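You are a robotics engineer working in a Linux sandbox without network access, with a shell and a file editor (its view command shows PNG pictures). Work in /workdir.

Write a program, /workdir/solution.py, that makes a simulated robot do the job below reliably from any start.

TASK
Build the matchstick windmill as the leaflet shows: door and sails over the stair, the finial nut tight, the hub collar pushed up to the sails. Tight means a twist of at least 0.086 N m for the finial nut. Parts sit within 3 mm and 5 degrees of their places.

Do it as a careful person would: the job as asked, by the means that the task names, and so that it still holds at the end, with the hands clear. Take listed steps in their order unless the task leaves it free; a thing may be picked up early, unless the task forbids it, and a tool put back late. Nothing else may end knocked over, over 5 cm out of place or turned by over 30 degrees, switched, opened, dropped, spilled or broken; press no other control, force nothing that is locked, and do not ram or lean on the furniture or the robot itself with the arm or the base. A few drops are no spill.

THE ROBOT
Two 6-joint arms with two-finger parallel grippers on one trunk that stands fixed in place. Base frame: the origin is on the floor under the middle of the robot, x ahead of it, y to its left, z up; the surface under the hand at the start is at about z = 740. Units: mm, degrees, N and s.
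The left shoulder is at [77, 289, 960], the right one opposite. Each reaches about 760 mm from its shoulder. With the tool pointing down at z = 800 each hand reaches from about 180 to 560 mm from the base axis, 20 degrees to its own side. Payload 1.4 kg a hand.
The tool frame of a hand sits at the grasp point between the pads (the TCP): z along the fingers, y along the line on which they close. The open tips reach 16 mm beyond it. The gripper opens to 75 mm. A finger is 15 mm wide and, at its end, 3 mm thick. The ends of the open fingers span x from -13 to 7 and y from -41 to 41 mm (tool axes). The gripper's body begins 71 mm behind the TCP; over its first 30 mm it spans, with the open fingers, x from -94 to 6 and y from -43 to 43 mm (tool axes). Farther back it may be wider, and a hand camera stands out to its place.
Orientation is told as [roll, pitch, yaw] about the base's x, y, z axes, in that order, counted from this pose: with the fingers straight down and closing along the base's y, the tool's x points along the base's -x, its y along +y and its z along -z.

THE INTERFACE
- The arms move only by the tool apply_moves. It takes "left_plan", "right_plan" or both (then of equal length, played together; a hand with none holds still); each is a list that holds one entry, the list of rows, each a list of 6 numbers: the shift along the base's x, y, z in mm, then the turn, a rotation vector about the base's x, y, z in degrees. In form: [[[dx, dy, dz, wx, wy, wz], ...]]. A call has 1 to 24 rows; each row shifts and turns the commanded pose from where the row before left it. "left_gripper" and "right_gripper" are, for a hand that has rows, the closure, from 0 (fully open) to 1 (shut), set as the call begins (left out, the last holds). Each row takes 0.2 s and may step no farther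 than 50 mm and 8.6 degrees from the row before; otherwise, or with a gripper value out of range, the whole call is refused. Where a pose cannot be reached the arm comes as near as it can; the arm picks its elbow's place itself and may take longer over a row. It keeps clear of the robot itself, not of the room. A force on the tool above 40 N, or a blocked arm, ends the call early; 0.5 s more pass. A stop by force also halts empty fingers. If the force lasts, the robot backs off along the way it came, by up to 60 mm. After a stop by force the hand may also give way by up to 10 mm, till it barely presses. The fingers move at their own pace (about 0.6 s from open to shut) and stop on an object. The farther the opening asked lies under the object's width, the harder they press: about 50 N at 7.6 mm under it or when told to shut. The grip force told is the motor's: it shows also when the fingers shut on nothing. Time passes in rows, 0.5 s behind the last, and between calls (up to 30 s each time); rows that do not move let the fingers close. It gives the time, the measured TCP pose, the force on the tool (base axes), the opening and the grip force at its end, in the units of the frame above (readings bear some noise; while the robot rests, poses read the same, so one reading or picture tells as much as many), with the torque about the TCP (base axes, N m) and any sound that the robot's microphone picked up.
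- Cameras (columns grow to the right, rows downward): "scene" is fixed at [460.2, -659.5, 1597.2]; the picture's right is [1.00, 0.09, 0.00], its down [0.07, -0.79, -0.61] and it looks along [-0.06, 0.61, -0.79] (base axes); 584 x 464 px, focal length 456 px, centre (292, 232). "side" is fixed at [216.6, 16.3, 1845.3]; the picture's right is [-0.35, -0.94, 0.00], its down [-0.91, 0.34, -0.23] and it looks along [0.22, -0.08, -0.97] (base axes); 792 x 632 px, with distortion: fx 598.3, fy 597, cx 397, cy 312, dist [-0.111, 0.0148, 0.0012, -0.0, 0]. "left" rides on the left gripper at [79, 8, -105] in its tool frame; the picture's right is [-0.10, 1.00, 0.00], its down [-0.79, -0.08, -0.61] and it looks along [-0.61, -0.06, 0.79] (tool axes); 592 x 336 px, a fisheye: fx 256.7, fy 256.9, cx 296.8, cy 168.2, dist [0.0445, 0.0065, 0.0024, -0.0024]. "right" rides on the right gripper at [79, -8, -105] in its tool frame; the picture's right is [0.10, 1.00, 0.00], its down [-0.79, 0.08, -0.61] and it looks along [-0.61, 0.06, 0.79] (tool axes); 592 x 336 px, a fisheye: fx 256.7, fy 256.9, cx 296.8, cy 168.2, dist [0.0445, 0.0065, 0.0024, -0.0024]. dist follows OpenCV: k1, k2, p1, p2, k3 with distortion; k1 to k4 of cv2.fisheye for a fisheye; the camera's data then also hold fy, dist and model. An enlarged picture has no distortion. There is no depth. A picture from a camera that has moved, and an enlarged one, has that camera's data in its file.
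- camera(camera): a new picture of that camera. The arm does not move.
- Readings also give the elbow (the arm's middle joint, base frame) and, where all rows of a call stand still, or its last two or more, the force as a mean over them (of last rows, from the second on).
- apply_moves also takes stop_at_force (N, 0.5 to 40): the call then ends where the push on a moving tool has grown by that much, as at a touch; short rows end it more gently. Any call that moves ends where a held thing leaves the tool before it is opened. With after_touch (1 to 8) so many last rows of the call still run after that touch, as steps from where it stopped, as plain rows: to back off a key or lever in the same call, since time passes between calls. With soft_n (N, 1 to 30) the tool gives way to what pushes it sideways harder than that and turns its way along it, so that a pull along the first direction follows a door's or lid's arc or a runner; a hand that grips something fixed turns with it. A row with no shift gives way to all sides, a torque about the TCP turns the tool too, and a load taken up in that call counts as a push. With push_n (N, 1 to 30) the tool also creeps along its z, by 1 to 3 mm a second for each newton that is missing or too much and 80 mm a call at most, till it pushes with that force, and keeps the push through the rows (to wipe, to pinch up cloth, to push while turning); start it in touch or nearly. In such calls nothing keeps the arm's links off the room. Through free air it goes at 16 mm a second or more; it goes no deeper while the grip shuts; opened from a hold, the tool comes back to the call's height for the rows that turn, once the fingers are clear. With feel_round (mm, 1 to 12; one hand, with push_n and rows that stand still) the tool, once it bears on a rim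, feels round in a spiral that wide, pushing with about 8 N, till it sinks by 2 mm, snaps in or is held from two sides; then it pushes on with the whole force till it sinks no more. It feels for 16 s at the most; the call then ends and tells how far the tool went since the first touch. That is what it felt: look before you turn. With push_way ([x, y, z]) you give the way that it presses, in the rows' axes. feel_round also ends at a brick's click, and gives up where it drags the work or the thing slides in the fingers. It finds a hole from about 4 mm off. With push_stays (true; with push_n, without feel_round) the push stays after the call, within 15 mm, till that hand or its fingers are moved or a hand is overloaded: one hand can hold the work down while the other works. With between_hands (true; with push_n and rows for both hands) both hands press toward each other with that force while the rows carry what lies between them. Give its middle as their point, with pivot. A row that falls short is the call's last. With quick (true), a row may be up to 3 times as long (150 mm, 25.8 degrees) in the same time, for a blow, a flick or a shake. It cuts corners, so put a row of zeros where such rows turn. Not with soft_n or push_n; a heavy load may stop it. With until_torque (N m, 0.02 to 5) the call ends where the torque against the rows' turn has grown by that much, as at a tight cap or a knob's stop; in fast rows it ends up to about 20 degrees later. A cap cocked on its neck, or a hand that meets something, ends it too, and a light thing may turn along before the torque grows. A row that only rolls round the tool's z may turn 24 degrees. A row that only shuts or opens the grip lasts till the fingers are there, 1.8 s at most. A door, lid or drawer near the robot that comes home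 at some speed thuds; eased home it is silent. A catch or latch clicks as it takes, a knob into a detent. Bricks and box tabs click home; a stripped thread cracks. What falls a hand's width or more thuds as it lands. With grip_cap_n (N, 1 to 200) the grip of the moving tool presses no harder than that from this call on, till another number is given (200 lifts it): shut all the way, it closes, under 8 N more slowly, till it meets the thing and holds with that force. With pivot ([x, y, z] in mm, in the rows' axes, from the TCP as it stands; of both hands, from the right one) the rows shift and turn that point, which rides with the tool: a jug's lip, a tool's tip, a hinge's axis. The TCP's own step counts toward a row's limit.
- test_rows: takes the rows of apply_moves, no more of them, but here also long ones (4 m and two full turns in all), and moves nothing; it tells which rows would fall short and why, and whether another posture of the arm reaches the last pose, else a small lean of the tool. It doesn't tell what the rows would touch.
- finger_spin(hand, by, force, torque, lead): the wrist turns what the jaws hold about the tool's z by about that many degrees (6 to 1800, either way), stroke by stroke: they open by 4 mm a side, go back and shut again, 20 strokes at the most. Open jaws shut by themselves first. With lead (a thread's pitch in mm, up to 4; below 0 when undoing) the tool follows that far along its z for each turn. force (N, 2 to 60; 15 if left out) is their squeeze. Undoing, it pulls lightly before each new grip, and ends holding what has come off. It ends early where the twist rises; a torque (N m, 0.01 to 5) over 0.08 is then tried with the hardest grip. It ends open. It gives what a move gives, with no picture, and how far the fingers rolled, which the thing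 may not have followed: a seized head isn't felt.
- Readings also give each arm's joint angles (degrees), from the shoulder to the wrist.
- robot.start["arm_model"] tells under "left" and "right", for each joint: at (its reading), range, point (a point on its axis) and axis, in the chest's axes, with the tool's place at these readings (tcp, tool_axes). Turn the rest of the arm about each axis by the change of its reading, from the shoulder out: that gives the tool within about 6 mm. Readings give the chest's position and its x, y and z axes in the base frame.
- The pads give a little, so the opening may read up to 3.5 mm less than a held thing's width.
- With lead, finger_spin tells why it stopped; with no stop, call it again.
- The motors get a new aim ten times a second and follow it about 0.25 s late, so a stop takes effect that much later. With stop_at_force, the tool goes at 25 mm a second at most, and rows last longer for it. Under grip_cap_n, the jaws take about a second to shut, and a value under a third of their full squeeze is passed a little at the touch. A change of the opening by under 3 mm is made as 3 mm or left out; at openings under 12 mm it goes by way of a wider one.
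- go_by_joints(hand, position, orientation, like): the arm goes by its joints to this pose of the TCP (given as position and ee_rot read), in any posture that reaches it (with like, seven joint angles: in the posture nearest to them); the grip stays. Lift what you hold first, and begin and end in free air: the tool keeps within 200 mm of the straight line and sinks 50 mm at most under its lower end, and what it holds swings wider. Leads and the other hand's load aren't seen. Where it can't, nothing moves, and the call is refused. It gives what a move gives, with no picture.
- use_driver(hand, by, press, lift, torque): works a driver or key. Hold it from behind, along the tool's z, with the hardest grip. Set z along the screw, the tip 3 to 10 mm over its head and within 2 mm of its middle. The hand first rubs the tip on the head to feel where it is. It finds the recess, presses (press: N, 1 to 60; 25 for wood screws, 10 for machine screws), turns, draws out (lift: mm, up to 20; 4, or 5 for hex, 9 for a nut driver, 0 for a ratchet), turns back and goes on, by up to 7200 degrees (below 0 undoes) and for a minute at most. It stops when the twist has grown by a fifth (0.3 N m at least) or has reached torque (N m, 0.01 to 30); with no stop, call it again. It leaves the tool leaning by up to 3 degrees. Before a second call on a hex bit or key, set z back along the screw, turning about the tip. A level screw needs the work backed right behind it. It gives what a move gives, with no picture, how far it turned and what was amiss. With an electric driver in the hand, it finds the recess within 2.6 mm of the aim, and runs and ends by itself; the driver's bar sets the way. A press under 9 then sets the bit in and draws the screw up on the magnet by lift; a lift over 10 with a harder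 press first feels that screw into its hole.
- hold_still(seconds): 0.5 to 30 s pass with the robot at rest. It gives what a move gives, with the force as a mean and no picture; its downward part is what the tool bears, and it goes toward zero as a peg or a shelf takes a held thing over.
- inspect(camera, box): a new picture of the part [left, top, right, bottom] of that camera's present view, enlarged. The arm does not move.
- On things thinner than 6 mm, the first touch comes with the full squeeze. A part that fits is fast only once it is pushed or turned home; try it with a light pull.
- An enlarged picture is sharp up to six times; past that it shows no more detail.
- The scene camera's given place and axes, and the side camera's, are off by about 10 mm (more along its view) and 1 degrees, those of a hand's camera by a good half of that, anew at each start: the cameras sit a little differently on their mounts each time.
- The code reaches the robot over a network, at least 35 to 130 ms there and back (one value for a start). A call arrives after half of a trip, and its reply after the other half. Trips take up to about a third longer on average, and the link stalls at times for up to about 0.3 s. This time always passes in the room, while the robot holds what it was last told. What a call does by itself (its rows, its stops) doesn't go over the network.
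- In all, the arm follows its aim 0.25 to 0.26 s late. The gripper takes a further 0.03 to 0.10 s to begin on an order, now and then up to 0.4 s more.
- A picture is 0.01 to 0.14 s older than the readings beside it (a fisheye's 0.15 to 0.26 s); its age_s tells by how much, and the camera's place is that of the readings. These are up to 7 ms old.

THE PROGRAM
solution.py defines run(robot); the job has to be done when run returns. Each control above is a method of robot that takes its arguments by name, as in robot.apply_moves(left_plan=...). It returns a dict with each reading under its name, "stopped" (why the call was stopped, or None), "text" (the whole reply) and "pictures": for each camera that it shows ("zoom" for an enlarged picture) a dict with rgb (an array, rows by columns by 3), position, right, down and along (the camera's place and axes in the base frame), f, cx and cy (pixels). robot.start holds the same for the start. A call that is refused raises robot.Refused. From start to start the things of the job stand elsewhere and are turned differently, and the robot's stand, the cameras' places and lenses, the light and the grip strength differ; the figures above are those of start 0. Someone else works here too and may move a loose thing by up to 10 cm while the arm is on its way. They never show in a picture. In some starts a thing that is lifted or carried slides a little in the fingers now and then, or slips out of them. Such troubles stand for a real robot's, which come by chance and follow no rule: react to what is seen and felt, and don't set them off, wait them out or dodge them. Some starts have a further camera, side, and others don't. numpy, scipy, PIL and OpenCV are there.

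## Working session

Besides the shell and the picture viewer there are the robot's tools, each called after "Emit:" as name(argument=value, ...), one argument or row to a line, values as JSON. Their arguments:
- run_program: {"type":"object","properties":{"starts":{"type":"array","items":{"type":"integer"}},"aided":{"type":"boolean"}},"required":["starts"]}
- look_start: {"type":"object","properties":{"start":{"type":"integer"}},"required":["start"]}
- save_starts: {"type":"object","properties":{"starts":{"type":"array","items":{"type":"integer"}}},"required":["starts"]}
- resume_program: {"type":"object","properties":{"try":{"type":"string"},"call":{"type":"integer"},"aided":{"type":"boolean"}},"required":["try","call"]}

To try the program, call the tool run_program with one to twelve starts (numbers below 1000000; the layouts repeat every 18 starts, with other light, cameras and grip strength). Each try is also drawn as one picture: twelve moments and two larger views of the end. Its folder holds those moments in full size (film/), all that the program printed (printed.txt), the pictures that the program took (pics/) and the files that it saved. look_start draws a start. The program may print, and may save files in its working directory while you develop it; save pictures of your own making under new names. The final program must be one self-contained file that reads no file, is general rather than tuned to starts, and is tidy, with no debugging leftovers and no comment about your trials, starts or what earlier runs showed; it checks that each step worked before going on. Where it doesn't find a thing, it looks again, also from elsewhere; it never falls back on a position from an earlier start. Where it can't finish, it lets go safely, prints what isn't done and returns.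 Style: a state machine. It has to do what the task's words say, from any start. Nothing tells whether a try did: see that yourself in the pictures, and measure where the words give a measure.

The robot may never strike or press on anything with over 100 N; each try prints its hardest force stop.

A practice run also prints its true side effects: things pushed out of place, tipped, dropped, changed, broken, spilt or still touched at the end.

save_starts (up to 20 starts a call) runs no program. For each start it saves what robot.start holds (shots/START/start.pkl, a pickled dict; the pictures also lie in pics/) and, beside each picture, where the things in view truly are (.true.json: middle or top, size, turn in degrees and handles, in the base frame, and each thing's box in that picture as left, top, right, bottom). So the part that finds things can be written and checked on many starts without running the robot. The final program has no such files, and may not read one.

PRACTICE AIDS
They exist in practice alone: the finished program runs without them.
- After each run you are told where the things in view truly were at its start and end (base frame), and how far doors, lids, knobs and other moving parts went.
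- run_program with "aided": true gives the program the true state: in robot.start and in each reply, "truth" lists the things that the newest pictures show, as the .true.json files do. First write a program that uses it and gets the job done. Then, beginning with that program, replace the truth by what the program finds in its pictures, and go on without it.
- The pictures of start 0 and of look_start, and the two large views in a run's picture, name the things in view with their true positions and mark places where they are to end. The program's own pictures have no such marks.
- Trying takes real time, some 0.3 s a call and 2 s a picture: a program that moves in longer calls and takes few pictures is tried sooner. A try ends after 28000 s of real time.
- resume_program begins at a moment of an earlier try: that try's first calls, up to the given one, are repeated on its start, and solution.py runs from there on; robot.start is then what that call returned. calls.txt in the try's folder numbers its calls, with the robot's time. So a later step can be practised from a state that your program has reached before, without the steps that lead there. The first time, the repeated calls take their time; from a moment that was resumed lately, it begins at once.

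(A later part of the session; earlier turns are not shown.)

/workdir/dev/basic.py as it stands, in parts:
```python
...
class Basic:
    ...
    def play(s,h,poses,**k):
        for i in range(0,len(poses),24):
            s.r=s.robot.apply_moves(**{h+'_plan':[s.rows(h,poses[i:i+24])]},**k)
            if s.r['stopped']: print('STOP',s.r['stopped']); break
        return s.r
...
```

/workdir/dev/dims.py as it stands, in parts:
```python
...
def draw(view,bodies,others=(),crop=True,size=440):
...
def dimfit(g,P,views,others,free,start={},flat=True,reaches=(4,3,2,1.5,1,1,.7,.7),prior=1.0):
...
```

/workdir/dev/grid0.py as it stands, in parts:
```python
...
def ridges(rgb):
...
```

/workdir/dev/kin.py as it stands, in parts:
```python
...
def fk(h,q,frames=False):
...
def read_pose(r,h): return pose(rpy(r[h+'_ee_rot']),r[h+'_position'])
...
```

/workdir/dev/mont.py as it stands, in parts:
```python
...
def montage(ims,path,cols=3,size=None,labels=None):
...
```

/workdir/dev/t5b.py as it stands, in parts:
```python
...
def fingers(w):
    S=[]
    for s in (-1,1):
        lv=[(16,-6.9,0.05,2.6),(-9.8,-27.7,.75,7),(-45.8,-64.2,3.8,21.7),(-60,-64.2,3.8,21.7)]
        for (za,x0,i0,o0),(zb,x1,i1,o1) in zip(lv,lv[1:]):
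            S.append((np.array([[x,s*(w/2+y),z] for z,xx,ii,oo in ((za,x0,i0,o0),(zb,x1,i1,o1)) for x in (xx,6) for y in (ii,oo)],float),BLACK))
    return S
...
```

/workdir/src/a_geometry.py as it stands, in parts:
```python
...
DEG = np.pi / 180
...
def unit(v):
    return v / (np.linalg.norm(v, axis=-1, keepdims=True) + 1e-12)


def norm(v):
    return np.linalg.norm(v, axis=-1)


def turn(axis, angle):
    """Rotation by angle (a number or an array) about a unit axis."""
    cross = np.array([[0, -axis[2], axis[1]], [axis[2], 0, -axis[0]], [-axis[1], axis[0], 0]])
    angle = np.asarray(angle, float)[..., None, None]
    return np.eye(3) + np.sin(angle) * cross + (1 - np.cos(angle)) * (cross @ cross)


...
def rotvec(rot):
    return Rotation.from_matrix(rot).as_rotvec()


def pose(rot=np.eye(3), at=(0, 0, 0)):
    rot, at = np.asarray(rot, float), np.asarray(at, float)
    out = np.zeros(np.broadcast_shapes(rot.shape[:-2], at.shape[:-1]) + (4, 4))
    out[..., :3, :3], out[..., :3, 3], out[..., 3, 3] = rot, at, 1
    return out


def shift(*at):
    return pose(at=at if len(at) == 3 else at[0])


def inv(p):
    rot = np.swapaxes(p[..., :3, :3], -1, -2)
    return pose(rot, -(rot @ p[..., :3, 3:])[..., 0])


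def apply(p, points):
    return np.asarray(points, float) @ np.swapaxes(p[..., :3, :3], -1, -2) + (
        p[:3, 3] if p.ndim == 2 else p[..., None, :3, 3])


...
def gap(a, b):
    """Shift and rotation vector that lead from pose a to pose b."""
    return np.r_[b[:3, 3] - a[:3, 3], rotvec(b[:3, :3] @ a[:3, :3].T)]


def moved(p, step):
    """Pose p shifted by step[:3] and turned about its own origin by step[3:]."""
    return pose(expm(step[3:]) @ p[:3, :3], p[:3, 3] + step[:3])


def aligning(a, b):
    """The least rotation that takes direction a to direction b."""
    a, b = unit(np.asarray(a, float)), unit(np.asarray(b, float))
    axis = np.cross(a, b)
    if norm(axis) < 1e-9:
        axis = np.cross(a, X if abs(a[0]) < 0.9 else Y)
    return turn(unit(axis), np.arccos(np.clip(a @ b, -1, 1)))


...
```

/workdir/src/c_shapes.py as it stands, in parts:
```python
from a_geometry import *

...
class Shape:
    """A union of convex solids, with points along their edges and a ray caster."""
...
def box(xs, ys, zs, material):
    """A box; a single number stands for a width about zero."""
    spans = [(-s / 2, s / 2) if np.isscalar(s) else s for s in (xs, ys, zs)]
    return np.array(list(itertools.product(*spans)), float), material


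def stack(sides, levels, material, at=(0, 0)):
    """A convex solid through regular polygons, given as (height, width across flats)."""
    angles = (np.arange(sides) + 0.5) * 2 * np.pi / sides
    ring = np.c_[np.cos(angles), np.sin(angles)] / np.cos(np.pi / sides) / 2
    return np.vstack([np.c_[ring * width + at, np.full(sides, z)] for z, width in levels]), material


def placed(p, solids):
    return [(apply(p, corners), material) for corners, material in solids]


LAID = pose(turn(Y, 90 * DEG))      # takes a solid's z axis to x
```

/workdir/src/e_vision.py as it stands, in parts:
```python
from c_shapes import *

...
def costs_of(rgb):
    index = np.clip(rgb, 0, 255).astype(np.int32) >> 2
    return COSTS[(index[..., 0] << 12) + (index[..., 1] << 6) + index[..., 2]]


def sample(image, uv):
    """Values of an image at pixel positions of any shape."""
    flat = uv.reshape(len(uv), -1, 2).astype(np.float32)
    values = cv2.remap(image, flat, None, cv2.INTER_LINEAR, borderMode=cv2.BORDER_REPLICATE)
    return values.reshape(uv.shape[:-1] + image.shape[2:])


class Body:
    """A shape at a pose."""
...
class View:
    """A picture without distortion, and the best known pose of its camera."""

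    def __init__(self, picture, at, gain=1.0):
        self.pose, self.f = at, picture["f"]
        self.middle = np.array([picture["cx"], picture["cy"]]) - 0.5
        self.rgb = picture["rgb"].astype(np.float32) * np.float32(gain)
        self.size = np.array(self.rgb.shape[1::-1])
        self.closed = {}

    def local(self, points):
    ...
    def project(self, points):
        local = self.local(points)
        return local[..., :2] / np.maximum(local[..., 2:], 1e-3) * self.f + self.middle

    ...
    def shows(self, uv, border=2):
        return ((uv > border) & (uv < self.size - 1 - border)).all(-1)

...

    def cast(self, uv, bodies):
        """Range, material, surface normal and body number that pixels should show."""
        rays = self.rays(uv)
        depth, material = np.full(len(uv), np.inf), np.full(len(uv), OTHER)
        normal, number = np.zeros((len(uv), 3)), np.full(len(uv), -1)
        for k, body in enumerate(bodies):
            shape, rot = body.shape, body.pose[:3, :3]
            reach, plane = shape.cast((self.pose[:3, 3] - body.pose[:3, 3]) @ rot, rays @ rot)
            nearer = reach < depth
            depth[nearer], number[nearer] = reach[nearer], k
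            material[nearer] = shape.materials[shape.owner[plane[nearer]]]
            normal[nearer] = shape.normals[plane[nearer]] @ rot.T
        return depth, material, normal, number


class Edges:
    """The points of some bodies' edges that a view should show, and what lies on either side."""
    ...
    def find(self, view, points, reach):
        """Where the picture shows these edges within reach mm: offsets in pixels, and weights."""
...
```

View /workdir/tmp/a.png

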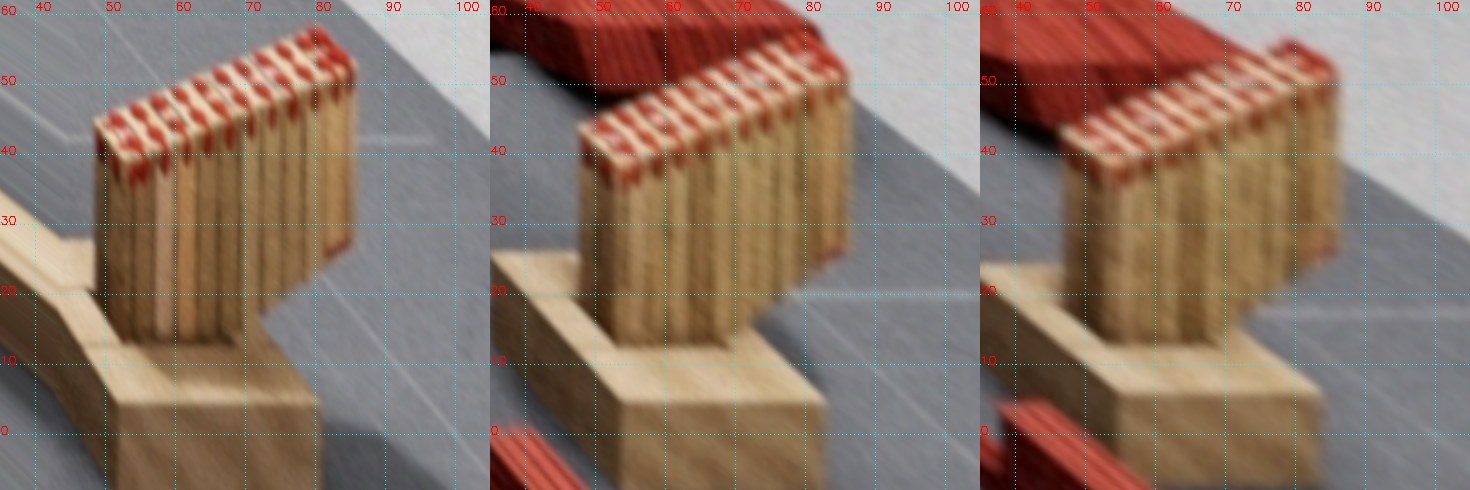

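```bash
cd /workdir
cat > src/b_arm.py <<'EOF'
from a_geometry import *

# ----------------------------------------------------------------------------
# The arms: kinematics, and how their true places differ from the readings
# ----------------------------------------------------------------------------

SIDES = {"left": 1, "right": -1}
LOWEST = np.radians([-148, -88, 14, -88, 2, -118])
HIGHEST = np.radians([173, 118, 175, 88, 178, 118])
UPPER_ARM, FOREARM, CRANK = 264.0, np.hypot(245, 60), np.arctan2(60, 245)
WRIST, REACH, OFFSET = 74.0, 166.3, 44.0


def shoulder(side):
    return np.array([60.0, 300.0 * side, 960.0])


def links(side, q):
    """Poses of the six links, each on its joint's axis, and of the tool."""
    steps = [pose(turn(Z, -side * q[..., 0]), shoulder(side)),
             pose(turn(Y, q[..., 1]), (20, 0, 0)),
             pose(turn(Y, q[..., 2] - np.pi / 2), (0, 0, UPPER_ARM)),
             pose(turn(Y, q[..., 3]), (245, 0, 60)),
             pose(turn(Z, side * (q[..., 4] - np.pi / 2)), (WRIST, 0, 0)),
             pose(turn(X, -side * q[..., 5])),
             pose(turn(Y, np.pi / 2), (REACH, 0, -OFFSET))]
    return list(itertools.accumulate(steps, np.matmul))


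def forward(side, q):
    return links(side, q)[-1]


def inverse(side, tool):
    """Joint angles for tool poses, elbow up; out of reach, the elbow comes out past its limit."""
    rot, along = tool[..., :3, :3], tool[..., :3, 2]
    wrist = tool[..., :3, 3] - REACH * along - OFFSET * rot[..., 0] - shoulder(side)
    heading = np.arctan2(wrist[..., 1], wrist[..., 0])
    local = (turn(Z, -heading) @ along[..., None])[..., 0]
    pitch = (np.arctan2(-local[..., 2], local[..., 0]) + np.pi / 2) % (2 * np.pi) - np.pi / 2
    swing = np.arcsin(np.clip(local[..., 1], -1, 1))
    out = norm(wrist[..., :2]) - WRIST * np.cos(pitch) - 20
    up = wrist[..., 2] + WRIST * np.sin(pitch)
    cosine = (out ** 2 + up ** 2 - UPPER_ARM ** 2 - FOREARM ** 2) / (2 * UPPER_ARM * FOREARM)
    bend = np.arccos(np.clip(cosine, -1, 1)) - np.maximum(cosine - 1, 0)
    lift = np.arctan2(out, up) - np.arctan2(FOREARM * np.sin(bend),
                                            UPPER_ARM + FOREARM * np.cos(bend))
    rest = np.swapaxes(turn(Z, heading) @ turn(Y, pitch) @ turn(Z, swing), -1, -2) @ rot
    return np.stack([-side * heading, lift, bend + CRANK, pitch - lift - bend - CRANK + np.pi / 2,
                     side * swing + np.pi / 2,
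                     -side * np.arctan2(rest[..., 2, 1], rest[..., 1, 1])], -1)


def slack(q):
    """How far the joints are from their limits, in degrees; the stretched elbow counts less."""
    room = np.minimum(q - LOWEST, HIGHEST - q) / DEG
    return np.minimum(room.min(-1), (q[..., 2] - LOWEST[2]) / DEG - 15)


def joint_axes(side, frames):
    """Directions of the six joint axes and points on them."""
    own = np.array([-side * Z, Y, Y, Y, side * Z, -side * X])
    frames = np.stack(frames[:6], -3)
    return (frames[..., :3, :3] @ own[..., None])[..., 0], frames[..., :3, 3]


def jacobian(side, q, point):
    """Shift of a point on the tool and turn of the tool for a turn of each joint."""
    axes, origins = joint_axes(side, links(side, q))
    return np.vstack([np.cross(axes, point - origins).T, axes.T])


def weight_torques(side, q):
    """Rough torques of the arm's own weight on its joints, in N m."""
    frames = links(side, q)
    axes, origins = joint_axes(side, frames)
    torques = np.zeros(q.shape)
    for link, mass, centre in ((1, 1.2, (0, 0, 132)), (2, 1.0, (122, 0, 55)), (3, 0.45, (60, 0, 20)),
                               (4, 0.35, (20, 0, 0)), (6, 0.7, (-35, 0, -95))):
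        levers = apply(frames[link], [centre]) - origins
        share = (np.cross(levers, -0.00981 * mass * Z) * axes).sum(-1)
        torques += share * (np.arange(6) <= link)
    return torques


def small_motion(x):
    """The pose of shift x[:3] and rotation vector x[3:]; x may be a stack."""
    rot = Rotation.from_rotvec(x[..., 3:].reshape(-1, 3)).as_matrix()
    return pose(rot.reshape(x.shape[:-1] + (3, 3)), x[..., :3])


def gaps(a, b):
    """As gap, for stacks of poses."""
    rot = b[..., :3, :3] @ np.swapaxes(a[..., :3, :3], -1, -2)
    turns = rotvec(rot.reshape(-1, 3, 3)).reshape(rot.shape[:-1])
    return np.concatenate([b[..., :3, 3] - a[..., :3, 3], turns], -1)


class ArmModel:
    """Where the tool truly is for given readings, learnt from the pictures of its camera."""

    # Expected size of: the stand's offset, joint offsets, joint give, the tool's offset.
    SPREAD = np.r_[30, 30, 8, 1.2 * DEG, 1.2 * DEG, 3 * DEG, np.array([1, 1, 1, 2.5, 2.5, 2.5]) * DEG,
                   np.array([0.01, 0.15, 0.3, 1.5, 1.5, 1.5]) * DEG, 2, 2, 2, [0.8 * DEG] * 3]
    SCATTER = spread(0.5, 0.12)

    def __init__(self, side):
        self.side, self.x = side, np.zeros(len(self.SPREAD))
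        self.doubt = np.diag(self.SPREAD ** 2)
        self.sightings = []
        self.latest = np.zeros(6), np.zeros(6)

    def frames(self, x):
        return shift(shoulder(self.side)) @ small_motion(x[..., :6]) @ shift(-shoulder(self.side)), \
            small_motion(x[..., 18:])

    def smooth(self, q, x):
        stand, tool = self.frames(x)
        bent = q + x[..., 6:12] + x[..., 12:18] * weight_torques(self.side, q)
        return stand @ forward(self.side, bent) @ tool

    def nearby(self, q):
        """What the smooth model missed in the latest picture, fading with the distance from it."""
        seen_at, missed = self.latest
        return small_motion(missed * np.exp(-(norm(q - seen_at)[..., None] / (30 * DEG)) ** 2))

    def true(self, q):
        return self.smooth(q, self.x) @ self.nearby(q)

    def joints(self, tool, exact=True):
        """The joint readings at which the tool truly has the given poses."""
        stand, offset = self.frames(self.x)
        q = inverse(self.side, inv(stand) @ tool @ inv(offset)) - self.x[6:12]
        for _ in range(2 if exact else 0):
            bent = inverse(self.side, inv(stand) @ tool @ inv(offset @ self.nearby(q)))
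            q = bent - self.x[6:12] - self.x[12:18] * weight_torques(self.side, q)
        return q

    def slopes(self, q):
        steps = np.diag(self.SPREAD) * 1e-3
        changed = self.smooth(q[:, None], self.x + steps)
        return np.swapaxes(gaps(self.smooth(q, self.x)[:, None], changed), 1, 2) / steps.sum(0)

    def uncertainty(self, q):
        slopes = self.slopes(q[None])[0]
        return slopes @ self.doubt @ slopes.T + self.SCATTER

    def learn(self, q, tool, doubt):
        """Takes in that the tool was seen at a pose, with the given covariance."""
        self.sightings.append((q, tool, np.linalg.inv(doubt + self.SCATTER)))
        qs, tools, weights = (np.array(a) for a in zip(*self.sightings))
        for step in range(4):
            slopes, misses = self.slopes(qs), gaps(self.smooth(qs, self.x), tools)
            trust = 1 / (1 + np.einsum("ni,nij,nj->n", misses, weights, misses) / 30)
            trust[-1] = trust[-1] if step else 1
            weighted = np.swapaxes(slopes, 1, 2) @ (weights * trust[:, None, None])
            self.doubt = np.linalg.inv((weighted @ slopes).sum(0) + np.diag(self.SPREAD ** -2))
            self.x += self.doubt @ ((weighted @ misses[..., None]).sum(0)[:, 0] - self.x / self.SPREAD ** 2)
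        modelled = self.smooth(q, self.x)
        better = moved(modelled, self.SCATTER @ weights[-1] @ gap(modelled, tool))
        self.latest = q, gap(np.eye(4), inv(modelled) @ better)
EOF
python - <<'EOF'
s=open('/workdir/src/a_geometry.py').read()
s=s.replace('''def aligning(a, b):''','''def spread(mm, degrees):
    """Covariance of a pose whose place and turn are known so well, along and about x, y and z."""
    return np.diag(np.r_[np.ones(3) * mm, np.ones(3) * DEG * np.asarray(degrees)] ** 2)


def carried(doubt, lever):
    """A pose's covariance as it shows at a point that lies by lever from its origin."""
    slopes = np.eye(6)
    slopes[:3, 3:] = np.cross(np.eye(3), lever).T
    return slopes @ doubt @ slopes.T


def aligning(a, b):''')
open('/workdir/src/a_geometry.py','w').write(s)
s=open('/workdir/src/c_shapes.py').read()
s=s.replace('from a_geometry import *','from b_arm import *')
open('/workdir/src/c_shapes.py','w').write(s)
EOF
export OMP_NUM_THREADS=1 OPENBLAS_NUM_THREADS=1; cat > dev/t7.py <<'EOF'
import sys,pickle,time; sys.path[:0]=['/workdir/src','/workdir/dev']
from b_arm import *
import kin, basic
np.set_printoptions(precision=2, suppress=True, linewidth=170)
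rng=np.random.default_rng(0); q=rng.uniform(LOWEST,HIGHEST,(5,6))*.6+[0,0,.4,0,.5,0]
for h,s in SIDES.items():
    print(abs(forward(s,q)-[kin.fk(h,a) for a in q]).max(),abs(inverse(s,forward(s,q))-q).max())
L=pickle.load(open('runs/004_start0/log.pkl','rb')); cams=pickle.load(open('tmp/cams004c.pkl','rb'))
def campose(p): return pose(np.c_[p['right'],p['down'],p['along']],p['position'])
fix={'left':pose(at=(2.85,2.92,1.3)),'right':pose(at=(1.68,.43,-5))}
for h,s in SIDES.items():
    m=ArmModel(s); out=[]; t=time.time()
    for l,c in zip(L,cams):
        if l['h']!=h: continue
        T=kin.read_pose(l['r'],h); q=inverse(s,T); tool=c@inv(fix[h]@inv(T)@campose(l['zoom']))
        g=gap(m.true(q),tool); sd=np.sqrt(np.diag(m.uncertainty(q)))
        out.append('%.1f/%.1f %.2f/%.2f'%(norm(g[:3]),norm(sd[:3]),norm(g[3:])/DEG,norm(sd[3:])/DEG))
        m.learn(q,tool,spread(.1,.02))
    print(h,time.time()-t,' | '.join(out)); print((m.x/m.SPREAD).reshape(4,6)); print(abs(m.joints(m.true(q))-q).max()/DEG)
EOF
python dev/t7.py
```

```text
1.1102230246251565e-16 6.283185307179587
1.1102230246251565e-16 6.283185307179587
left 0.31504344940185547 10.3/56.4 3.43/6.42 | 4.6/5.8 0.91/1.04 | 3.3/2.3 0.93/0.82 | 4.8/1.7 1.03/0.42 | 3.0/2.3 0.81/0.55 | 1.4/2.0 0.66/0.38 | 0.3/1.3 0.37/0.31 | 2.0/1.3 0.58/0.30 | 2.1/1.3 0.52/0.28 | 1.6/1.2 0.33/0.25 | 2.2/1.1 0.43/0.26 | 1.3/1.1 0.48/0.26 | 0.9/1.3 0.39/0.28 | 0.5/1.1 0.41/0.25 | 0.6/1.0 0.41/0.25 | 1.1/1.1 0.43/0.25 | 4.6/1.1 0.23/0.24 | 2.0/1.0 0.28/0.24 | 2.6/1.0 0.42/0.24 | 1.6/1.0 0.49/0.23 | 1.3/1.0 0.14/0.23 | 1.1/1.0 0.16/0.23 | 1.2/1.0 0.35/0.23 | 1.3/1.0 0.42/0.23 | 1.9/1.0 0.58/0.23 | 1.6/1.0 0.15/0.23 | 1.5/1.0 0.39/0.23 | 0.9/1.0 0.45/0.23
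[[ 0.47 -0.08  0.05 -0.11 -0.86 -0.11]
 [ 0.04 -0.06  1.92  0.82  0.51 -0.38]
 [ 0.    0.28 -0.8   1.29  1.21  0.13]
 [ 0.76  0.29  1.57  0.14 -0.5   0.03]]
9.513797421171182e-05
right 0.4329063892364502 3.4/57.2 3.18/6.44 | 5.9/8.0 1.24/1.10 | 3.8/2.5 0.98/0.89 | 5.1/1.8 1.31/0.42 | 4.2/2.3 1.37/0.52 | 0.9/2.0 0.91/0.36 | 0.9/1.3 0.44/0.32 | 1.4/1.3 0.49/0.32 | 2.5/1.2 0.82/0.25 | 1.8/1.0 0.23/0.24 | 1.1/1.1 0.45/0.25 | 1.7/1.1 0.43/0.24 | 1.8/1.2 0.67/0.25 | 1.0/1.0 0.22/0.24 | 2.1/1.0 0.53/0.24 | 1.4/1.1 0.48/0.26 | 0.9/1.0 0.19/0.25 | 0.9/1.0 0.24/0.24 | 1.7/1.0 0.41/0.24 | 1.4/1.0 0.63/0.25 | 0.5/1.0 0.26/0.23 | 1.2/1.0 0.20/0.23 | 1.5/1.0 0.46/0.23 | 1.1/1.0 0.44/0.24 | 0.2/1.0 0.35/0.23 | 1.7/1.0 0.29/0.23 | 2.0/1.0 0.63/0.23 | 1.2/1.0 0.48/0.23 | 2.0/1.0 0.54/0.24 | 1.0/1.0 0.17/0.23 | 1.6/1.0 0.46/0.23 | 1.3/1.0 0.55/0.23 | 2.7/1.0 0.67/0.22 | 1.7/0.9 0.28/0.22 | 1.6/1.0 0.60/0.23 | 0.9/1.0 0.49/0.22
[[-0.02  0.1   0.9   0.08 -1.01  0.1 ]
 [ 0.03  0.4   1.65 -0.76  0.51 -0.85]
 [ 0.    0.22 -0.21  1.19  2.37  0.66]
 [ 0.42 -0.13  1.26  0.29  0.04 -0.23]]
0.000952074309479318
```

```bash
cd /workdir && export OMP_NUM_THREADS=1 OPENBLAS_NUM_THREADS=1; cat > dev/t8.py <<'EOF'
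import sys,pickle,time; sys.path[:0]=['/workdir/src','/workdir/dev']
from b_arm import *
import kin
from scipy.optimize import least_squares
np.set_printoptions(precision=2, suppress=True, linewidth=170)
L=pickle.load(open('runs/004_start0/log.pkl','rb')); cams=pickle.load(open('tmp/cams004c.pkl','rb'))
def campose(p): return pose(np.c_[p['right'],p['down'],p['along']],p['position'])
fix={'left':pose(at=(2.85,2.92,1.3)),'right':pose(at=(1.68,.43,-5))}
for h,s in SIDES.items():
    I=[i for i,l in enumerate(L) if l['h']==h]
    T=np.array([kin.read_pose(L[i]['r'],h) for i in I]); Q=inverse(s,T); E=(inverse(s,np.array([L[i]['cmd'] for i in I]))-Q)/DEG; G=weight_torques(s,Q)
    M=np.array([cams[i]@inv(fix[h]@inv(t)@campose(L[i]['zoom'])) for i,t in zip(I,T)])
    D=np.diff(np.vstack([Q[:1],Q]),axis=0)/DEG
    F={'g':G,'b':np.tanh(G/.1),'e':np.tanh(E/.1),'l':E,'d':np.tanh(D),'s':np.sin(Q),'c':np.cos(Q),'S':np.sin(2*Q),'C':np.cos(2*Q),'q':Q}
    for use in ('g','ge','gl','gd','gb','gq','gsc','gSC','gesc','gebsc','escSC','gescSC'):
        def res(x):
            q=Q+x[6:12]*DEG+sum(x[18+6*k:24+6*k]*F[u] for k,u in enumerate(use))*DEG
            P=shift(shoulder(s))@small_motion(x[:6]*np.r_[1,1,1,[DEG]*3])@shift(-shoulder(s))@forward(s,q)@small_motion(x[12:18]*np.r_[1,1,1,[DEG]*3])
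            return np.r_[(gaps(P,M)*np.r_[1,1,1,[4/DEG]*3]).ravel(),x*.15]
        x=least_squares(res,np.zeros(18+6*len(use)),loss='cauchy').x; r=res(x)[:6*len(I)].reshape(-1,6)
        print(h,use,np.median(abs(r[:,:3]),0)*1.5,np.median(abs(r[:,3:]),0)*1.5/4)
        if use in('ge','gesc'): print(x.reshape(-1,6))
EOF
python dev/t8.py
```

```text
left g [0.58 0.55 0.58] [0.04 0.19 0.23]
left ge [0.44 0.2  0.36] [0.07 0.09 0.18]
[[13.78 -2.66 -2.93 -0.08 -1.01 -0.16]
 [ 0.16 -0.09  1.97  3.15  1.23 -0.84]
 [-0.65  0.93  0.86  0.08 -0.79  0.12]
 [ 0.    0.06 -0.3   1.08  3.32  0.17]
 [-0.11 -0.07  0.07 -0.19 -0.12 -0.18]]
left gl [0.39 0.39 0.33] [0.09 0.08 0.12]
left gd [0.42 0.35 0.3 ] [0.08 0.08 0.08]
left gb [0.6  0.42 0.6 ] [0.07 0.22 0.21]
left gq [0.42 0.52 0.57] [0.06 0.15 0.15]
left gsc [0.43 0.44 0.36] [0.07 0.14 0.07]
left gSC [0.52 0.41 0.26] [0.07 0.14 0.08]
left gesc [0.4  0.28 0.4 ] [0.06 0.08 0.13]
[[14.56 -2.91 -2.46 -0.1  -1.   -0.34]
 [ 0.34 -0.33  1.18  4.82  1.64 -0.71]
 [ 0.12  0.88  0.73  0.08 -0.58  0.04]
 [ 0.    0.02 -0.03  0.49  0.47  0.1 ]
 [-0.12 -0.08  0.03 -0.11 -0.11 -0.13]
 [ 0.06  0.33 -0.36 -1.75 -0.41 -0.16]
 [-0.38  0.31  0.22 -0.82  0.77 -0.27]]
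left gebsc [0.42 0.23 0.49] [0.06 0.07 0.13]
left escSC [0.45 0.23 0.4 ] [0.06 0.07 0.14]
left gescSC [0.43 0.26 0.4 ] [0.06 0.07 0.14]
right g [0.79 0.73 0.44] [0.08 0.26 0.31]
right ge [0.48 0.59 0.38] [0.06 0.19 0.19]
[[ 0.1   2.58 11.54  0.09 -1.11  0.14]
 [ 0.14  0.23  2.31 -2.67  1.29 -1.34]
 [ 1.97 -0.29  4.18  0.12 -0.03 -1.09]
 [ 0.    0.04 -0.08  2.04  3.53  3.16]
 [-0.1  -0.04 -0.04 -0.23 -0.15 -0.31]]
right gl [0.74 0.7  0.38] [0.08 0.23 0.26]
right gd [0.33 0.38 0.38] [0.07 0.15 0.06]
right gb [0.87 0.63 0.4 ] [0.08 0.21 0.23]
right gq [0.66 0.86 0.52] [0.12 0.2  0.24]
right gsc [0.53 0.77 0.38] [0.12 0.2  0.2 ]
right gSC [0.56 0.7  0.42] [0.1  0.24 0.16]
right gesc [0.41 0.64 0.34] [0.1  0.12 0.16]
[[-2.06  2.37  1.69  0.1  -1.19  0.26]
 [ 0.26  0.08  0.03 -0.56  0.74 -1.61]
 [ 3.05 -0.4   0.17  0.12  1.   -1.25]
 [ 0.    0.1   0.13  0.02  1.78  3.1 ]
 [-0.13 -0.03 -0.03 -0.23 -0.11 -0.19]
 [-0.51 -0.45 -0.16 -1.56  0.64 -0.81]
 [-0.23 -0.1   0.05  0.86 -0.85  0.58]]
right gebsc [0.38 0.54 0.31] [0.08 0.13 0.13]
right escSC [0.33 0.63 0.45] [0.09 0.13 0.17]
right gescSC [0.28 0.65 0.29] [0.09 0.11 0.16]
```

```bash
cd /workdir && export OMP_NUM_THREADS=1 OPENBLAS_NUM_THREADS=1; sed -i "s/for use in ('g','ge'.*/for use in ('gd','gdl','gdb','gdsc','gdq','dsc'):/; s/if use in('ge','gesc')/if use in('gd','gdl')/" dev/t8.py; python dev/t8.py
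```

```text
left gd [0.42 0.35 0.3 ] [0.08 0.08 0.08]
[[14.36 -2.82 -3.87 -0.12 -1.05 -0.16]
 [ 0.16 -0.2   1.72  3.65  1.11 -0.97]
 [-0.33  1.26  0.42 -0.1  -0.78  0.01]
 [-0.    0.06 -0.26  0.61  2.71  0.08]
 [-0.13 -0.12 -0.05 -0.42 -0.22 -0.24]]
left gdl [0.38 0.28 0.28] [0.06 0.09 0.1 ]
[[13.86 -2.48 -3.66 -0.07 -1.07 -0.18]
 [ 0.18 -0.08  0.78  3.12  1.13 -0.9 ]
 [ 0.14  1.18 -0.15 -0.03 -0.48  0.  ]
 [-0.    0.06 -0.07  0.61  1.28 -0.  ]
 [-0.07 -0.02 -0.04 -0.2  -0.11 -0.07]
 [-0.29 -0.08  0.03 -0.11 -0.14 -0.25]]
left gdb [0.38 0.36 0.32] [0.08 0.08 0.08]
left gdsc [0.3  0.29 0.29] [0.06 0.09 0.1 ]
left gdq [0.37 0.29 0.33] [0.08 0.09 0.1 ]
left dsc [0.33 0.27 0.27] [0.06 0.09 0.1 ]
right gd [0.33 0.38 0.38] [0.07 0.15 0.06]
[[-0.14  2.25  3.55  0.05 -1.05  0.17]
 [ 0.17  0.23  2.09 -0.78  1.35 -1.22]
 [-0.26 -0.03 -0.24  0.03 -0.13 -1.19]
 [-0.    0.04 -0.18  0.68  3.3   1.07]
 [-0.12 -0.09 -0.07 -0.46 -0.24 -0.41]]
right gdl [0.36 0.37 0.36] [0.08 0.15 0.08]
[[-0.2   2.16  3.38  0.03 -1.    0.17]
 [ 0.17  0.22  1.95 -0.64  1.3  -1.22]
 [-0.57 -0.02 -0.29  0.03 -0.21 -1.21]
 [ 0.    0.04 -0.17  0.62  3.75  1.51]
 [-0.11 -0.09 -0.07 -0.47 -0.2  -0.39]
 [-0.01  0.    0.    0.   -0.01 -0.  ]]
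right gdb [0.37 0.38 0.38] [0.07 0.15 0.07]
right gdsc [0.31 0.44 0.28] [0.07 0.14 0.06]
right gdq [0.36 0.44 0.36] [0.06 0.12 0.08]
right dsc [0.27 0.44 0.34] [0.07 0.13 0.07]
```

```bash
cd /workdir
python - <<'EOF'
s=open('/workdir/src/b_arm.py').read()
a=s.index('class ArmModel:')
s=s[:a]+'''class ArmModel:
    """Where the tool truly is for given readings, learnt from the pictures of its camera.

    The unknowns are the stand's offset, the joints' offsets, their give under load, their
    backlash and the tool's offset. play tells, from -1 to 1, to which side each backlash is taken up.
    """

    BACKLASH = np.radians([0.12, 0.1, 0.08, 0.4, 0.28, 0.3])
    USUAL = np.r_[np.zeros(12), np.radians([0.0, 0.03, 0.0, 0.7, 2.0, 1.0]), BACKLASH, np.zeros(6)]
    SPREAD = np.r_[30, 30, 8, np.radians([1.2, 1.2, 3, 1, 1, 1.5, 2.5, 2.5, 2.5]),
                   np.radians([0.01, 0.1, 0.2, 1.0, 1.5, 1.5]), BACKLASH / 2, 2, 2, 2, [0.8 * DEG] * 3]
    SCATTER = spread(0.5, 0.13)

    def __init__(self, side):
        self.side, self.x = side, self.USUAL.copy()
        self.doubt = np.diag(self.SPREAD ** 2)
        self.sightings = []
        self.latest = np.zeros(6), np.zeros(6)

    def ends(self, x):
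        base = shift(shoulder(self.side))
        return base @ small_motion(x[..., :6]) @ inv(base), small_motion(x[..., 24:])

    def bend(self, q, play, x):
        return x[..., 6:12] + x[..., 12:18] * weight_torques(self.side, q) - x[..., 18:24] * play

    def smooth(self, q, play, x):
        stand, offset = self.ends(x)
        return stand @ forward(self.side, q + self.bend(q, play, x)) @ offset

    def nearby(self, q):
        """What the smooth model missed in the latest picture, fading with the distance from it."""
        seen_at, missed = self.latest
        return small_motion(missed * np.exp(-(norm(q - seen_at)[..., None] / (30 * DEG)) ** 2))

    def true(self, q, play=0.0):
        return self.smooth(q, play, self.x) @ self.nearby(q)

    def joints(self, tool, play=0.0, rounds=2):
        """The joint readings at which the tool truly has the given poses."""
        stand, offset = self.ends(self.x)
        q = inverse(self.side, inv(stand) @ tool @ inv(offset)) - self.x[6:12]
        for _ in range(rounds):
            bent = inverse(self.side, inv(stand) @ tool @ inv(offset @ self.nearby(q)))
            q = bent - self.bend(q, play, self.x)
        return q

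    def slopes(self, q, play):
        steps = np.diag(self.SPREAD) * 1e-3
        changed = self.smooth(q[:, None], play[:, None], self.x + steps)
        return np.swapaxes(gaps(self.smooth(q, play, self.x)[:, None], changed), 1, 2) / steps.sum(0)

    def uncertainty(self, q, play):
        slopes = self.slopes(q[None], play[None])[0]
        return slopes @ self.doubt @ slopes.T + self.SCATTER

    def learn(self, q, play, tool, doubt):
        """Takes in that the tool was seen at a pose, with the given covariance."""
        self.sightings.append((q, play, tool, np.linalg.inv(doubt + self.SCATTER)))
        qs, plays, tools, weights = (np.array(a) for a in zip(*self.sightings[-80:]))
        for step in range(3):
            slopes, misses = self.slopes(qs, plays), gaps(self.smooth(qs, plays, self.x), tools)
            trust = 1 / (1 + np.einsum("ni,nij,nj->n", misses, weights, misses) / 30)
            trust[-1] = trust[-1] if step else 1
            weighted = np.swapaxes(slopes, 1, 2) @ (weights * trust[:, None, None])
            self.doubt = np.linalg.inv((weighted @ slopes).sum(0) + np.diag(self.SPREAD ** -2))
            pull = (weighted @ misses[..., None]).sum(0)[:, 0]
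            self.x += self.doubt @ (pull - (self.x - self.USUAL) / self.SPREAD ** 2)
        modelled = self.smooth(q, play, self.x)
        better = moved(modelled, self.SCATTER @ weights[-1] @ gap(modelled, tool))
        self.latest = q, gap(np.eye(4), inv(modelled) @ better)
'''
open('/workdir/src/b_arm.py','w').write(s)
EOF
cat > src/d_kit.py <<'EOF'
from c_shapes import *

# ----------------------------------------------------------------------------
# The kit. Each part is described as it stands in the finished mill, whose front faces -x.
# ----------------------------------------------------------------------------

BOARD_SIZE, BOARD_THICKNESS = np.array([300.0, 840.0]), 12.0


def peg(z, width=16.0, height=11.0, at=(0, 0)):
    return stack(4, [(z, width), (z + height - 1, width), (z + height, width - 2)], WOOD, at)


def socket(width=16.5, at=(0, 0)):
    return stack(4, [(-0.1, width), (1, width)], DARK, at)


def panel(low, high, width, zs, material, quarter=0):
    """A thin panel on a wall of a tier that tapers from width low to width high."""
    corners = [(-(low + (high - low) * z / 30) / 2 - depth, y, z)
               for y in (-width / 2, width / 2) for z in zs for depth in (0.1, -0.5)]
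    return np.array(corners) @ turn(Z, quarter * 90 * DEG).T, material


def door_tier_solids():
    return [stack(8, [(0, 60), (30, 55)], BROWN), peg(30), socket(),
            panel(60, 55, 13.5, (11.3, 28.5), WHITE)]


def tier_solids(low, band):
    high, between = low - 5, low - 5 * 21.7 / 30
    return [stack(8, [(0, low), (21.7, between)], WOOD), stack(8, [(21.7, between), (30, high)], band),
            peg(30), socket()] + [panel(low, high, 6.5, (7, 17), DARK, k) for k in range(4)]


def gallery_solids():
    return [stack(8, [(0, 84), (5, 84)], BROWN), stack(8, [(5, 49), (18, 49)], BROWN), peg(18), socket()]


def stair_solids():
    return [box((-16, 16), 24, (0, 4.2), WOOD), box((-8, 16), 24, (4.2, 8.6), WOOD),
            box((0, 16), 24, (8.6, 13), WOOD), socket(9.5, (8, 0))]


def head_solids():
    return [box((-30, 45), 40, (0, 26), WOOD), peg(26, 15, 8.6), socket(),
            stack(12, [(34.6, 5.5), (57.5, 5.5)], STEEL), box((26, 41), 5.3, (25, 26.1), DARK),
            box((-30.1, -29), 8.4, (11.2, 19.6), DARK)]


def roof_solids():
    return [stack(4, [(0, 44), (9, 44), (22, 18)], RED), box(6.5, 6.5, (21, 22.1), DARK), socket(15.5)]


def nut_solids():
    ball = [(18 + 5.2 * np.sin(a), 10.4 * np.cos(a)) for a in np.radians([-70, -35, 0, 30])]
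    return [stack(20, [(0, 17.8), (12, 17.8)], BRASS), stack(12, ball + [(25.3, 1)], BRASS),
            stack(12, [(-0.1, 6), (1, 6)], DARK)]


def vane_solids():
    outline = [(-7.5, 13), (8, 13), (26.5, 27), (26.5, 53), (-7.5, 39)]
    return [(np.array([(x, y, z) for x, z in outline for y in (-2.5, 2.5)], float), WOOD),
            box(15, 5, (0, 13), WOOD)]


def shaft_solids():
    return placed(LAID, [stack(4, [(-45.5, 6), (-44.5, 8), (18, 8), (19, 6)], WOOD),
                         stack(4, [(-16, 16), (0, 16)], BROWN)])


def sail_solids(colour):
    solids = [box(7, 23.5, 23.5, colour), box(7.2, 9.3, 9.3, DARK), box(5, 132, 4.3, colour)]
    for sign in (-1, 1):
        solids.append(box(2, (sign * 21.3, sign * 65.9), 23.6, WHITE))
        for y in np.linspace(22.4, 64.8, 5):
            solids.append(box(3.5, (sign * y - 1.2, sign * y + 1.2), 24, colour))
    return solids


def collar_solids():
    return placed(LAID, [stack(8, [(-6, 22), (6, 22)], GREEN)]) + [box(12.2, 8.4, 8.4, DARK)]


def ground_solids():
    solids = [box(136, 116, (0, 12), GREEN), peg(12, at=(10, 0)), peg(12, 9, 7, at=(-30, 0))]
    for sign in (-1, 1):
        solids += [box((sign * 68.5, sign * 77.5), 82, (0, 8), BEECH),
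                   box(96, (sign * 58.5, sign * 67.5), (0, 8), BEECH)]
    return solids


def board_solids():
    """The board with its mat, and the table round it; the origin is the middle of the mat."""
    return [box(*BOARD_SIZE, (-0.1, 0), MAT), box(*BOARD_SIZE, (-BOARD_THICKNESS, -0.1), RIM),
            box(900, 2000, (-40, -BOARD_THICKNESS), TABLE)]


def holder_solids():
    """The blocks on the board in which the sails and the vane come."""
    return [box((-110, -90), (-293.5, -256.5), (0, 26), BEECH), box((46, 74), (-373.5, -356.5), (0, 13), BEECH),
            box((-29, -21), (-286, -264), (0, 10), BEECH), box((-13, -5), (-286, -264), (0, 10), BEECH)]


# A finger's sections in the tool's frame, from its tip back: z, least x, inner and outer face.
FINGER = [(16, -6.9, 0.05, 2.6), (-9.8, -27.7, 0.75, 7.0), (-45.8, -64.2, 3.8, 21.7), (-62, -64.2, 3.8, 21.7)]


def finger_solids(opening):
    return [(np.array([(x, sign * (opening / 2 + y), z) for z, back, inner, outer in pair
                       for x in (back, 6) for y in (inner, outer)]), BLACK)
            for sign in (-1, 1) for pair in itertools.pairwise(FINGER)]
EOF
cat >> src/e_vision.py <<'EOF'


def edge_rows(view, bodies, others, reach, origin):
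    """How edges move for a motion of bodies about origin, how far off they are, and their weights."""
    edges = Edges(view, bodies, others)
    if len(edges.points) < 3:
        return np.zeros((0, 6)), np.zeros(0), np.zeros(0), np.zeros(0)
    offsets, clear = edges.find(view, edges.points, reach)
    across = edges.slopes(view, edges.points) / edges.scale[:, None]
    return (np.c_[across, np.cross(edges.points - origin, across)], offsets / edges.scale, clear,
            np.hypot(0.2, 0.5 / edges.scale))


def grid_rows(view, board, others, reach, origin):
    """As edge_rows, for the lines that are printed on the mat every 10 mm."""
    half = BOARD_SIZE / 2
    pieces = [(np.roll([a, b], axis), np.roll([1, 0], axis))
              for axis in (0, 1) for a in np.arange(10 - half[axis], half[axis], 10)
              for b in np.arange(20 - half[1 - axis], half[1 - axis] - 19, 20)]
    points, across = (np.c_[np.array(a), np.zeros(len(a))] for a in zip(*pieces))
    points, across = apply(board.pose, points), across @ board.pose[:3, :3].T
    sight = points - view.pose[:3, 3]
    keep = np.flatnonzero(view.shows(view.project(points), 8) & (view.local(points)[:, 2] > 40)
                          & (sight[:, 2] < -0.3 * norm(sight)))
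    keep = keep[view.cast(view.project(points[keep]), others)[3] < 0]
    keep = keep[np.argsort(norm(sight[keep]))][::1 + len(keep) // 500]
    if len(keep) < 3:
        return np.zeros((0, 6)), np.zeros(0), np.zeros(0), np.zeros(0)
    points, across, sight = points[keep], across[keep], sight[keep]
    slant = across - Z * ((sight * across).sum(1) / sight[:, 2])[:, None]
    pixel = view.local(points)[:, 2] / view.f
    step = np.maximum(0.5 * pixel * norm(slant), 0.15)
    offsets = np.arange(-14, 15)
    lines = points[:, None] + (offsets * step[:, None])[..., None] * across[:, None]
    spots = lines[:, :, None] + np.linspace(-9, 9, 20)[:, None] * np.cross(Z, across)[:, None, None]
    profile = sample(view.ridges(), view.project(spots)).mean(2)
    profile[np.abs(offsets * step[:, None]) > np.maximum(min(reach, 4), 2.1 * step)[:, None]] = -1
    best, rows = np.clip(profile.argmax(1), 1, len(offsets) - 2), np.arange(len(points))
    low, mid, high = (profile[rows, best + k] for k in (-1, 0, 1))
    fine = np.clip(0.5 * (high - low) / np.maximum(2 * mid - low - high, 1e-6), -0.7, 0.7)
    clear = np.clip(mid / 0.006 - 0.25, 0, 1) * (np.minimum(low, high) > -1)
    return (np.c_[unit(slant), np.cross(points - origin, unit(slant))],
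            (offsets[best] + fine) * step / norm(slant), clear, np.hypot(0.1, 0.4 * pixel))


def robust_step(rows, reach, stiffness, pull):
    """The motion that best explains the rows under a prior, what they tell, and the share that agrees."""
    slopes, misses, clear, noise = (np.concatenate(a) for a in zip(*rows))
    step, weights = np.linalg.solve(stiffness, pull), 0 * clear
    step *= min(1, 0.2 * reach / max(np.abs(slopes @ step).max(initial=0), 1e-9))
    for narrowing in (0.8, 0.5, 0.3, 0.25, 0.25):
        width = np.maximum(narrowing * reach, noise)
        weights = clear / (1 + ((misses - slopes @ step) / width) ** 2) ** 2 / (2 * width) ** 2
        told = slopes.T @ (slopes * weights[:, None])
        step = np.linalg.solve(told + stiffness, slopes.T @ (weights * misses) + pull)
    agreeing = (clear > 0.25) & (np.abs(misses - slopes @ step) < 2 * noise)
    return step, told, agreeing.sum() / max(len(clear), 1), agreeing.sum()


def narrowing_reaches(first):
    """Search distances from the first down to 1 mm."""
    count = int(np.ceil(np.log(max(first, 1.5)) / np.log(1.5))) + 1
    return np.r_[np.geomspace(max(first, 1.5), 1, count), 1]


class Fit:
    """The outcome of fitting: a pose, its covariance, and the share and number of edges that agree."""

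    def __init__(self, at, doubt, share, count):
        self.pose, self.doubt, self.share, self.count = at, doubt, share, count


def fit_shape(shape, expected, doubt, views, others, reach, start=None):
    """Fits a shape to the edges in some views; it is expected at a pose, with covariance doubt."""
    at, stiffness = expected if start is None else start, np.linalg.inv(doubt)
    for reach in narrowing_reaches(reach):
        rows = [edge_rows(view, [Body(shape, at)], list(others) + view.screens, reach, at[:3, 3])
                for view in views]
        step, told, share, count = robust_step(rows, reach, stiffness, stiffness @ gap(at, expected))
        at = moved(at, step)
    return Fit(at, np.linalg.inv(told + stiffness), share, count)


def fit_camera(view, doubt, board, anchors, others, reach):
    """Moves a view's camera to where the mat and some known bodies are seen in their places."""
    expected, stiffness = view.pose, np.linalg.inv(doubt)
    others = list(others) + view.screens
    for reach in narrowing_reaches(reach):
        eye = view.pose[:3, 3]
        rows = [edge_rows(view, [board] + anchors, others, reach, eye)]
        if reach < 4:
            rows.append(grid_rows(view, board, anchors + others, reach, eye))
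        step, told, share, count = robust_step(rows, reach, stiffness, stiffness @ gap(expected, view.pose))
        view.pose = moved(view.pose, -step)
    return Fit(view.pose, np.linalg.inv(told + stiffness / 25), share, count)
EOF
python - <<'EOF'
s=open('/workdir/src/e_vision.py').read()
s=s.replace('from c_shapes import *','from d_kit import *')
s=s.replace('''    def __init__(self, picture, at, gain=1.0):
        self.pose, self.f = at, picture["f"]
''','''    def __init__(self, picture, at, gain=1.0, screens=()):
        self.pose, self.f, self.screens = at, picture["f"], list(screens)
''')
s=s.replace('''        self.closed = {}
''','''        self.closed, self.lines = {}, None
''')
s=s.replace('''    def cast(self, uv, bodies):''','''    def ridges(self):
        """How much brighter than its surroundings each pixel of the mat is."""
        if self.lines is None:
            soft = cv2.GaussianBlur(self.rgb, (0, 0), 1.0)
            grey, broad = soft.mean(2), cv2.GaussianBlur(soft.mean(2), (0, 0), 2.5)
            mat = cv2.erode((costs_of(soft)[..., MAT] < 2.5).astype(np.uint8), np.ones((7, 7)))
            self.lines = np.clip((grey - broad) / (broad + 10), -0.04, 0.04) * mat
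        return self.lines

    def cast(self, uv, bodies):''')
open('/workdir/src/e_vision.py','w').write(s)
EOF
cat > dev/t9.py <<'EOF'
from dims import *
import kin,time
L=pickle.load(open('runs/004_start0/log.pkl','rb')); cams=pickle.load(open('tmp/cams004c.pkl','rb'))
gain={'left':(1.01,1,.98),'right':(.965,1,1.02)}
def campose(p): return pose(np.c_[p['right'],p['down'],p['along']],p['position'])
fix={'left':pose(at=(2.85,2.92,1.3)),'right':pose(at=(1.68,.43,-5))}
board=Body(Shape(board_solids(),8),shift(474,30,752)); ground=Body(Shape(ground_solids(),4),shift(489,30,752)); hold=Body(Shape(holder_solids(),4),board.pose)
F=Shape(finger_solids(74.9))
for h,s in SIDES.items():
    m=ArmModel(s); out=[]; t=time.time(); last=None
    I=[i for i,l in enumerate(L) if l['h']==h]
    for n,i in enumerate(I):
        l,c=L[i],cams[i]; T=kin.read_pose(l['r'],h); q=inverse(s,T); play=np.zeros(6) if last is None else np.clip((q-last)/m.BACKLASH,-1,1); last=q
        rel=fix[h]@inv(T)@campose(l['zoom']); tool=m.true(q,play); D=m.uncertainty(q,play)
        if n<4: m.learn(q,play,c@inv(rel),spread(.1,.02)); continue
        v=View(l['zoom'],tool@rel,gain[h],[Body(F,tool)]); g0=gap(v.pose,c)
        f=fit_camera(v,carried(D,v.pose[:3,3]-tool[:3,3])*2,board,[ground],[hold],3.5); g=gap(v.pose,c)
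        out.append('%.1f %.2f>%.1f %.2f (%.2f %d)'%(norm(g0[:3]),norm(g0[3:])/DEG,norm(g[:3]),norm(g[3:])/DEG,f.share,f.count))
        t2=v.pose@inv(rel); m.learn(q,play,t2,carried(f.doubt,t2[:3,3]-v.pose[:3,3]))
    print(h,(time.time()-t)/len(I),' | '.join(out))
V=[View(l['zoom'],c,gain[l['h']]) for l,c in zip(L,cams)]
dimfit(gen.fixtures,board.pose,[V[i] for i in (28,30,35,36,38,39,42,43,47,48,49,50,51,58)],[board],'ux0 ux1 uy uw uh vx0 vx1 vy vw vh rx rg rw ry rl rh'.split(),dict(vx0=46,vx1=74,vh=13,rx=-17,ry=-275))
vane=Body(Shape(vane_solids()),shift(534,-335,752))
montage([draw(V[i],[hold],[board]) for i in (48,50)]+[draw(V[i],[vane],[board,hold]) for i in (30,43)],'tmp/a.png',4)
EOF
export OMP_NUM_THREADS=1 OPENBLAS_NUM_THREADS=1; python dev/t9.py
```

```text
left 0.23913163798195974 1.7 0.78>0.9 0.28 (0.78 245) | 0.8 0.69>0.8 0.11 (0.81 416) | 1.6 0.23>0.6 0.10 (0.82 514) | 1.0 0.10>1.0 0.15 (0.78 304) | 0.6 0.21>0.4 0.05 (0.88 357) | 1.5 0.17>0.1 0.01 (0.83 344) | 1.0 0.18>0.5 0.08 (0.80 297) | 0.7 0.17>0.6 0.09 (0.88 420) | 1.3 0.02>1.4 0.22 (0.63 203) | 1.7 0.45>1.0 0.07 (0.79 491) | 0.8 0.27>0.6 0.03 (0.76 439) | 1.2 0.14>1.1 0.11 (0.77 404) | 3.8 0.48>3.4 0.49 (0.09 20) | 0.7 0.31>0.4 0.13 (0.70 183) | 1.2 0.18>0.8 0.19 (0.71 177) | 0.5 0.15>0.6 0.12 (0.71 201) | 0.8 0.06>0.4 0.08 (0.78 287) | 1.5 0.37>0.3 0.07 (0.76 333) | 0.9 0.27>0.4 0.09 (0.74 328) | 1.1 0.15>0.3 0.03 (0.74 359) | 0.7 0.31>0.4 0.07 (0.76 211) | 1.3 0.22>0.6 0.07 (0.74 221) | 0.6 0.15>0.7 0.16 (0.76 167) | 1.2 0.12>0.9 0.10 (0.74 311)
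right 0.270997060669793 3.0 1.14>2.5 1.04 (0.23 73) | 2.1 0.74>3.8 0.82 (0.24 138) | 2.4 0.38>2.2 0.14 (0.71 438) | 2.2 1.10>2.9 0.97 (0.32 157) | 1.4 0.89>1.5 0.94 (0.04 12) | 2.2 0.51>1.9 0.34 (0.14 51) | 0.3 0.31>0.9 0.08 (0.73 307) | 2.1 1.12>2.1 1.13 (0.30 84) | 0.5 0.66>1.1 0.20 (0.71 258) | 2.0 0.59>1.6 0.40 (0.35 168) | 0.8 0.20>0.6 0.02 (0.70 379) | 2.4 0.88>2.6 0.81 (0.28 108) | 1.6 0.87>1.4 0.75 (0.28 138) | 2.4 0.60>1.9 0.28 (0.30 123) | 0.7 0.18>0.5 0.07 (0.68 287) | 2.3 0.92>2.5 1.00 (0.17 98) | 1.4 0.81>1.6 0.73 (0.34 107) | 2.4 0.41>2.7 0.28 (0.19 85) | 1.3 0.07>1.1 0.12 (0.70 447) | 2.0 0.85>2.3 0.90 (0.23 141) | 1.5 0.89>1.8 1.09 (0.17 50) | 1.8 0.33>1.0 0.15 (0.66 271) | 1.3 0.10>0.7 0.09 (0.80 357) | 2.3 0.92>2.3 0.88 (0.19 77) | 2.7 1.07>2.5 1.08 (0.04 24) | 2.0 0.36>1.3 0.16 (0.73 511) | 1.2 0.17>1.0 0.12 (0.77 599) | 2.1 0.91>2.0 0.93 (0.07 40) | 3.2 0.83>3.2 0.80 (0.04 12) | 1.9 0.24>1.2 0.19 (0.70 303) | 1.4 0.14>1.0 0.15 (0.81 386) | 1.7 0.89>2.1 0.92 (0.16 65)
  at [474.83  30.13 752.  ] rot [-0.    0.   -0.03] inl 0.55 ux0=-109.66? ux1=-91.14? uy=-275.07? uw=37.34 uh=26.14 vx0=45.37? vx1=73.67? vy=-364.92? vw=18.80 vh=13.29 rx=-15.28? rg=3.73 rw=6.44 ry=-275.00? rl=20.02 rh=11.57
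```

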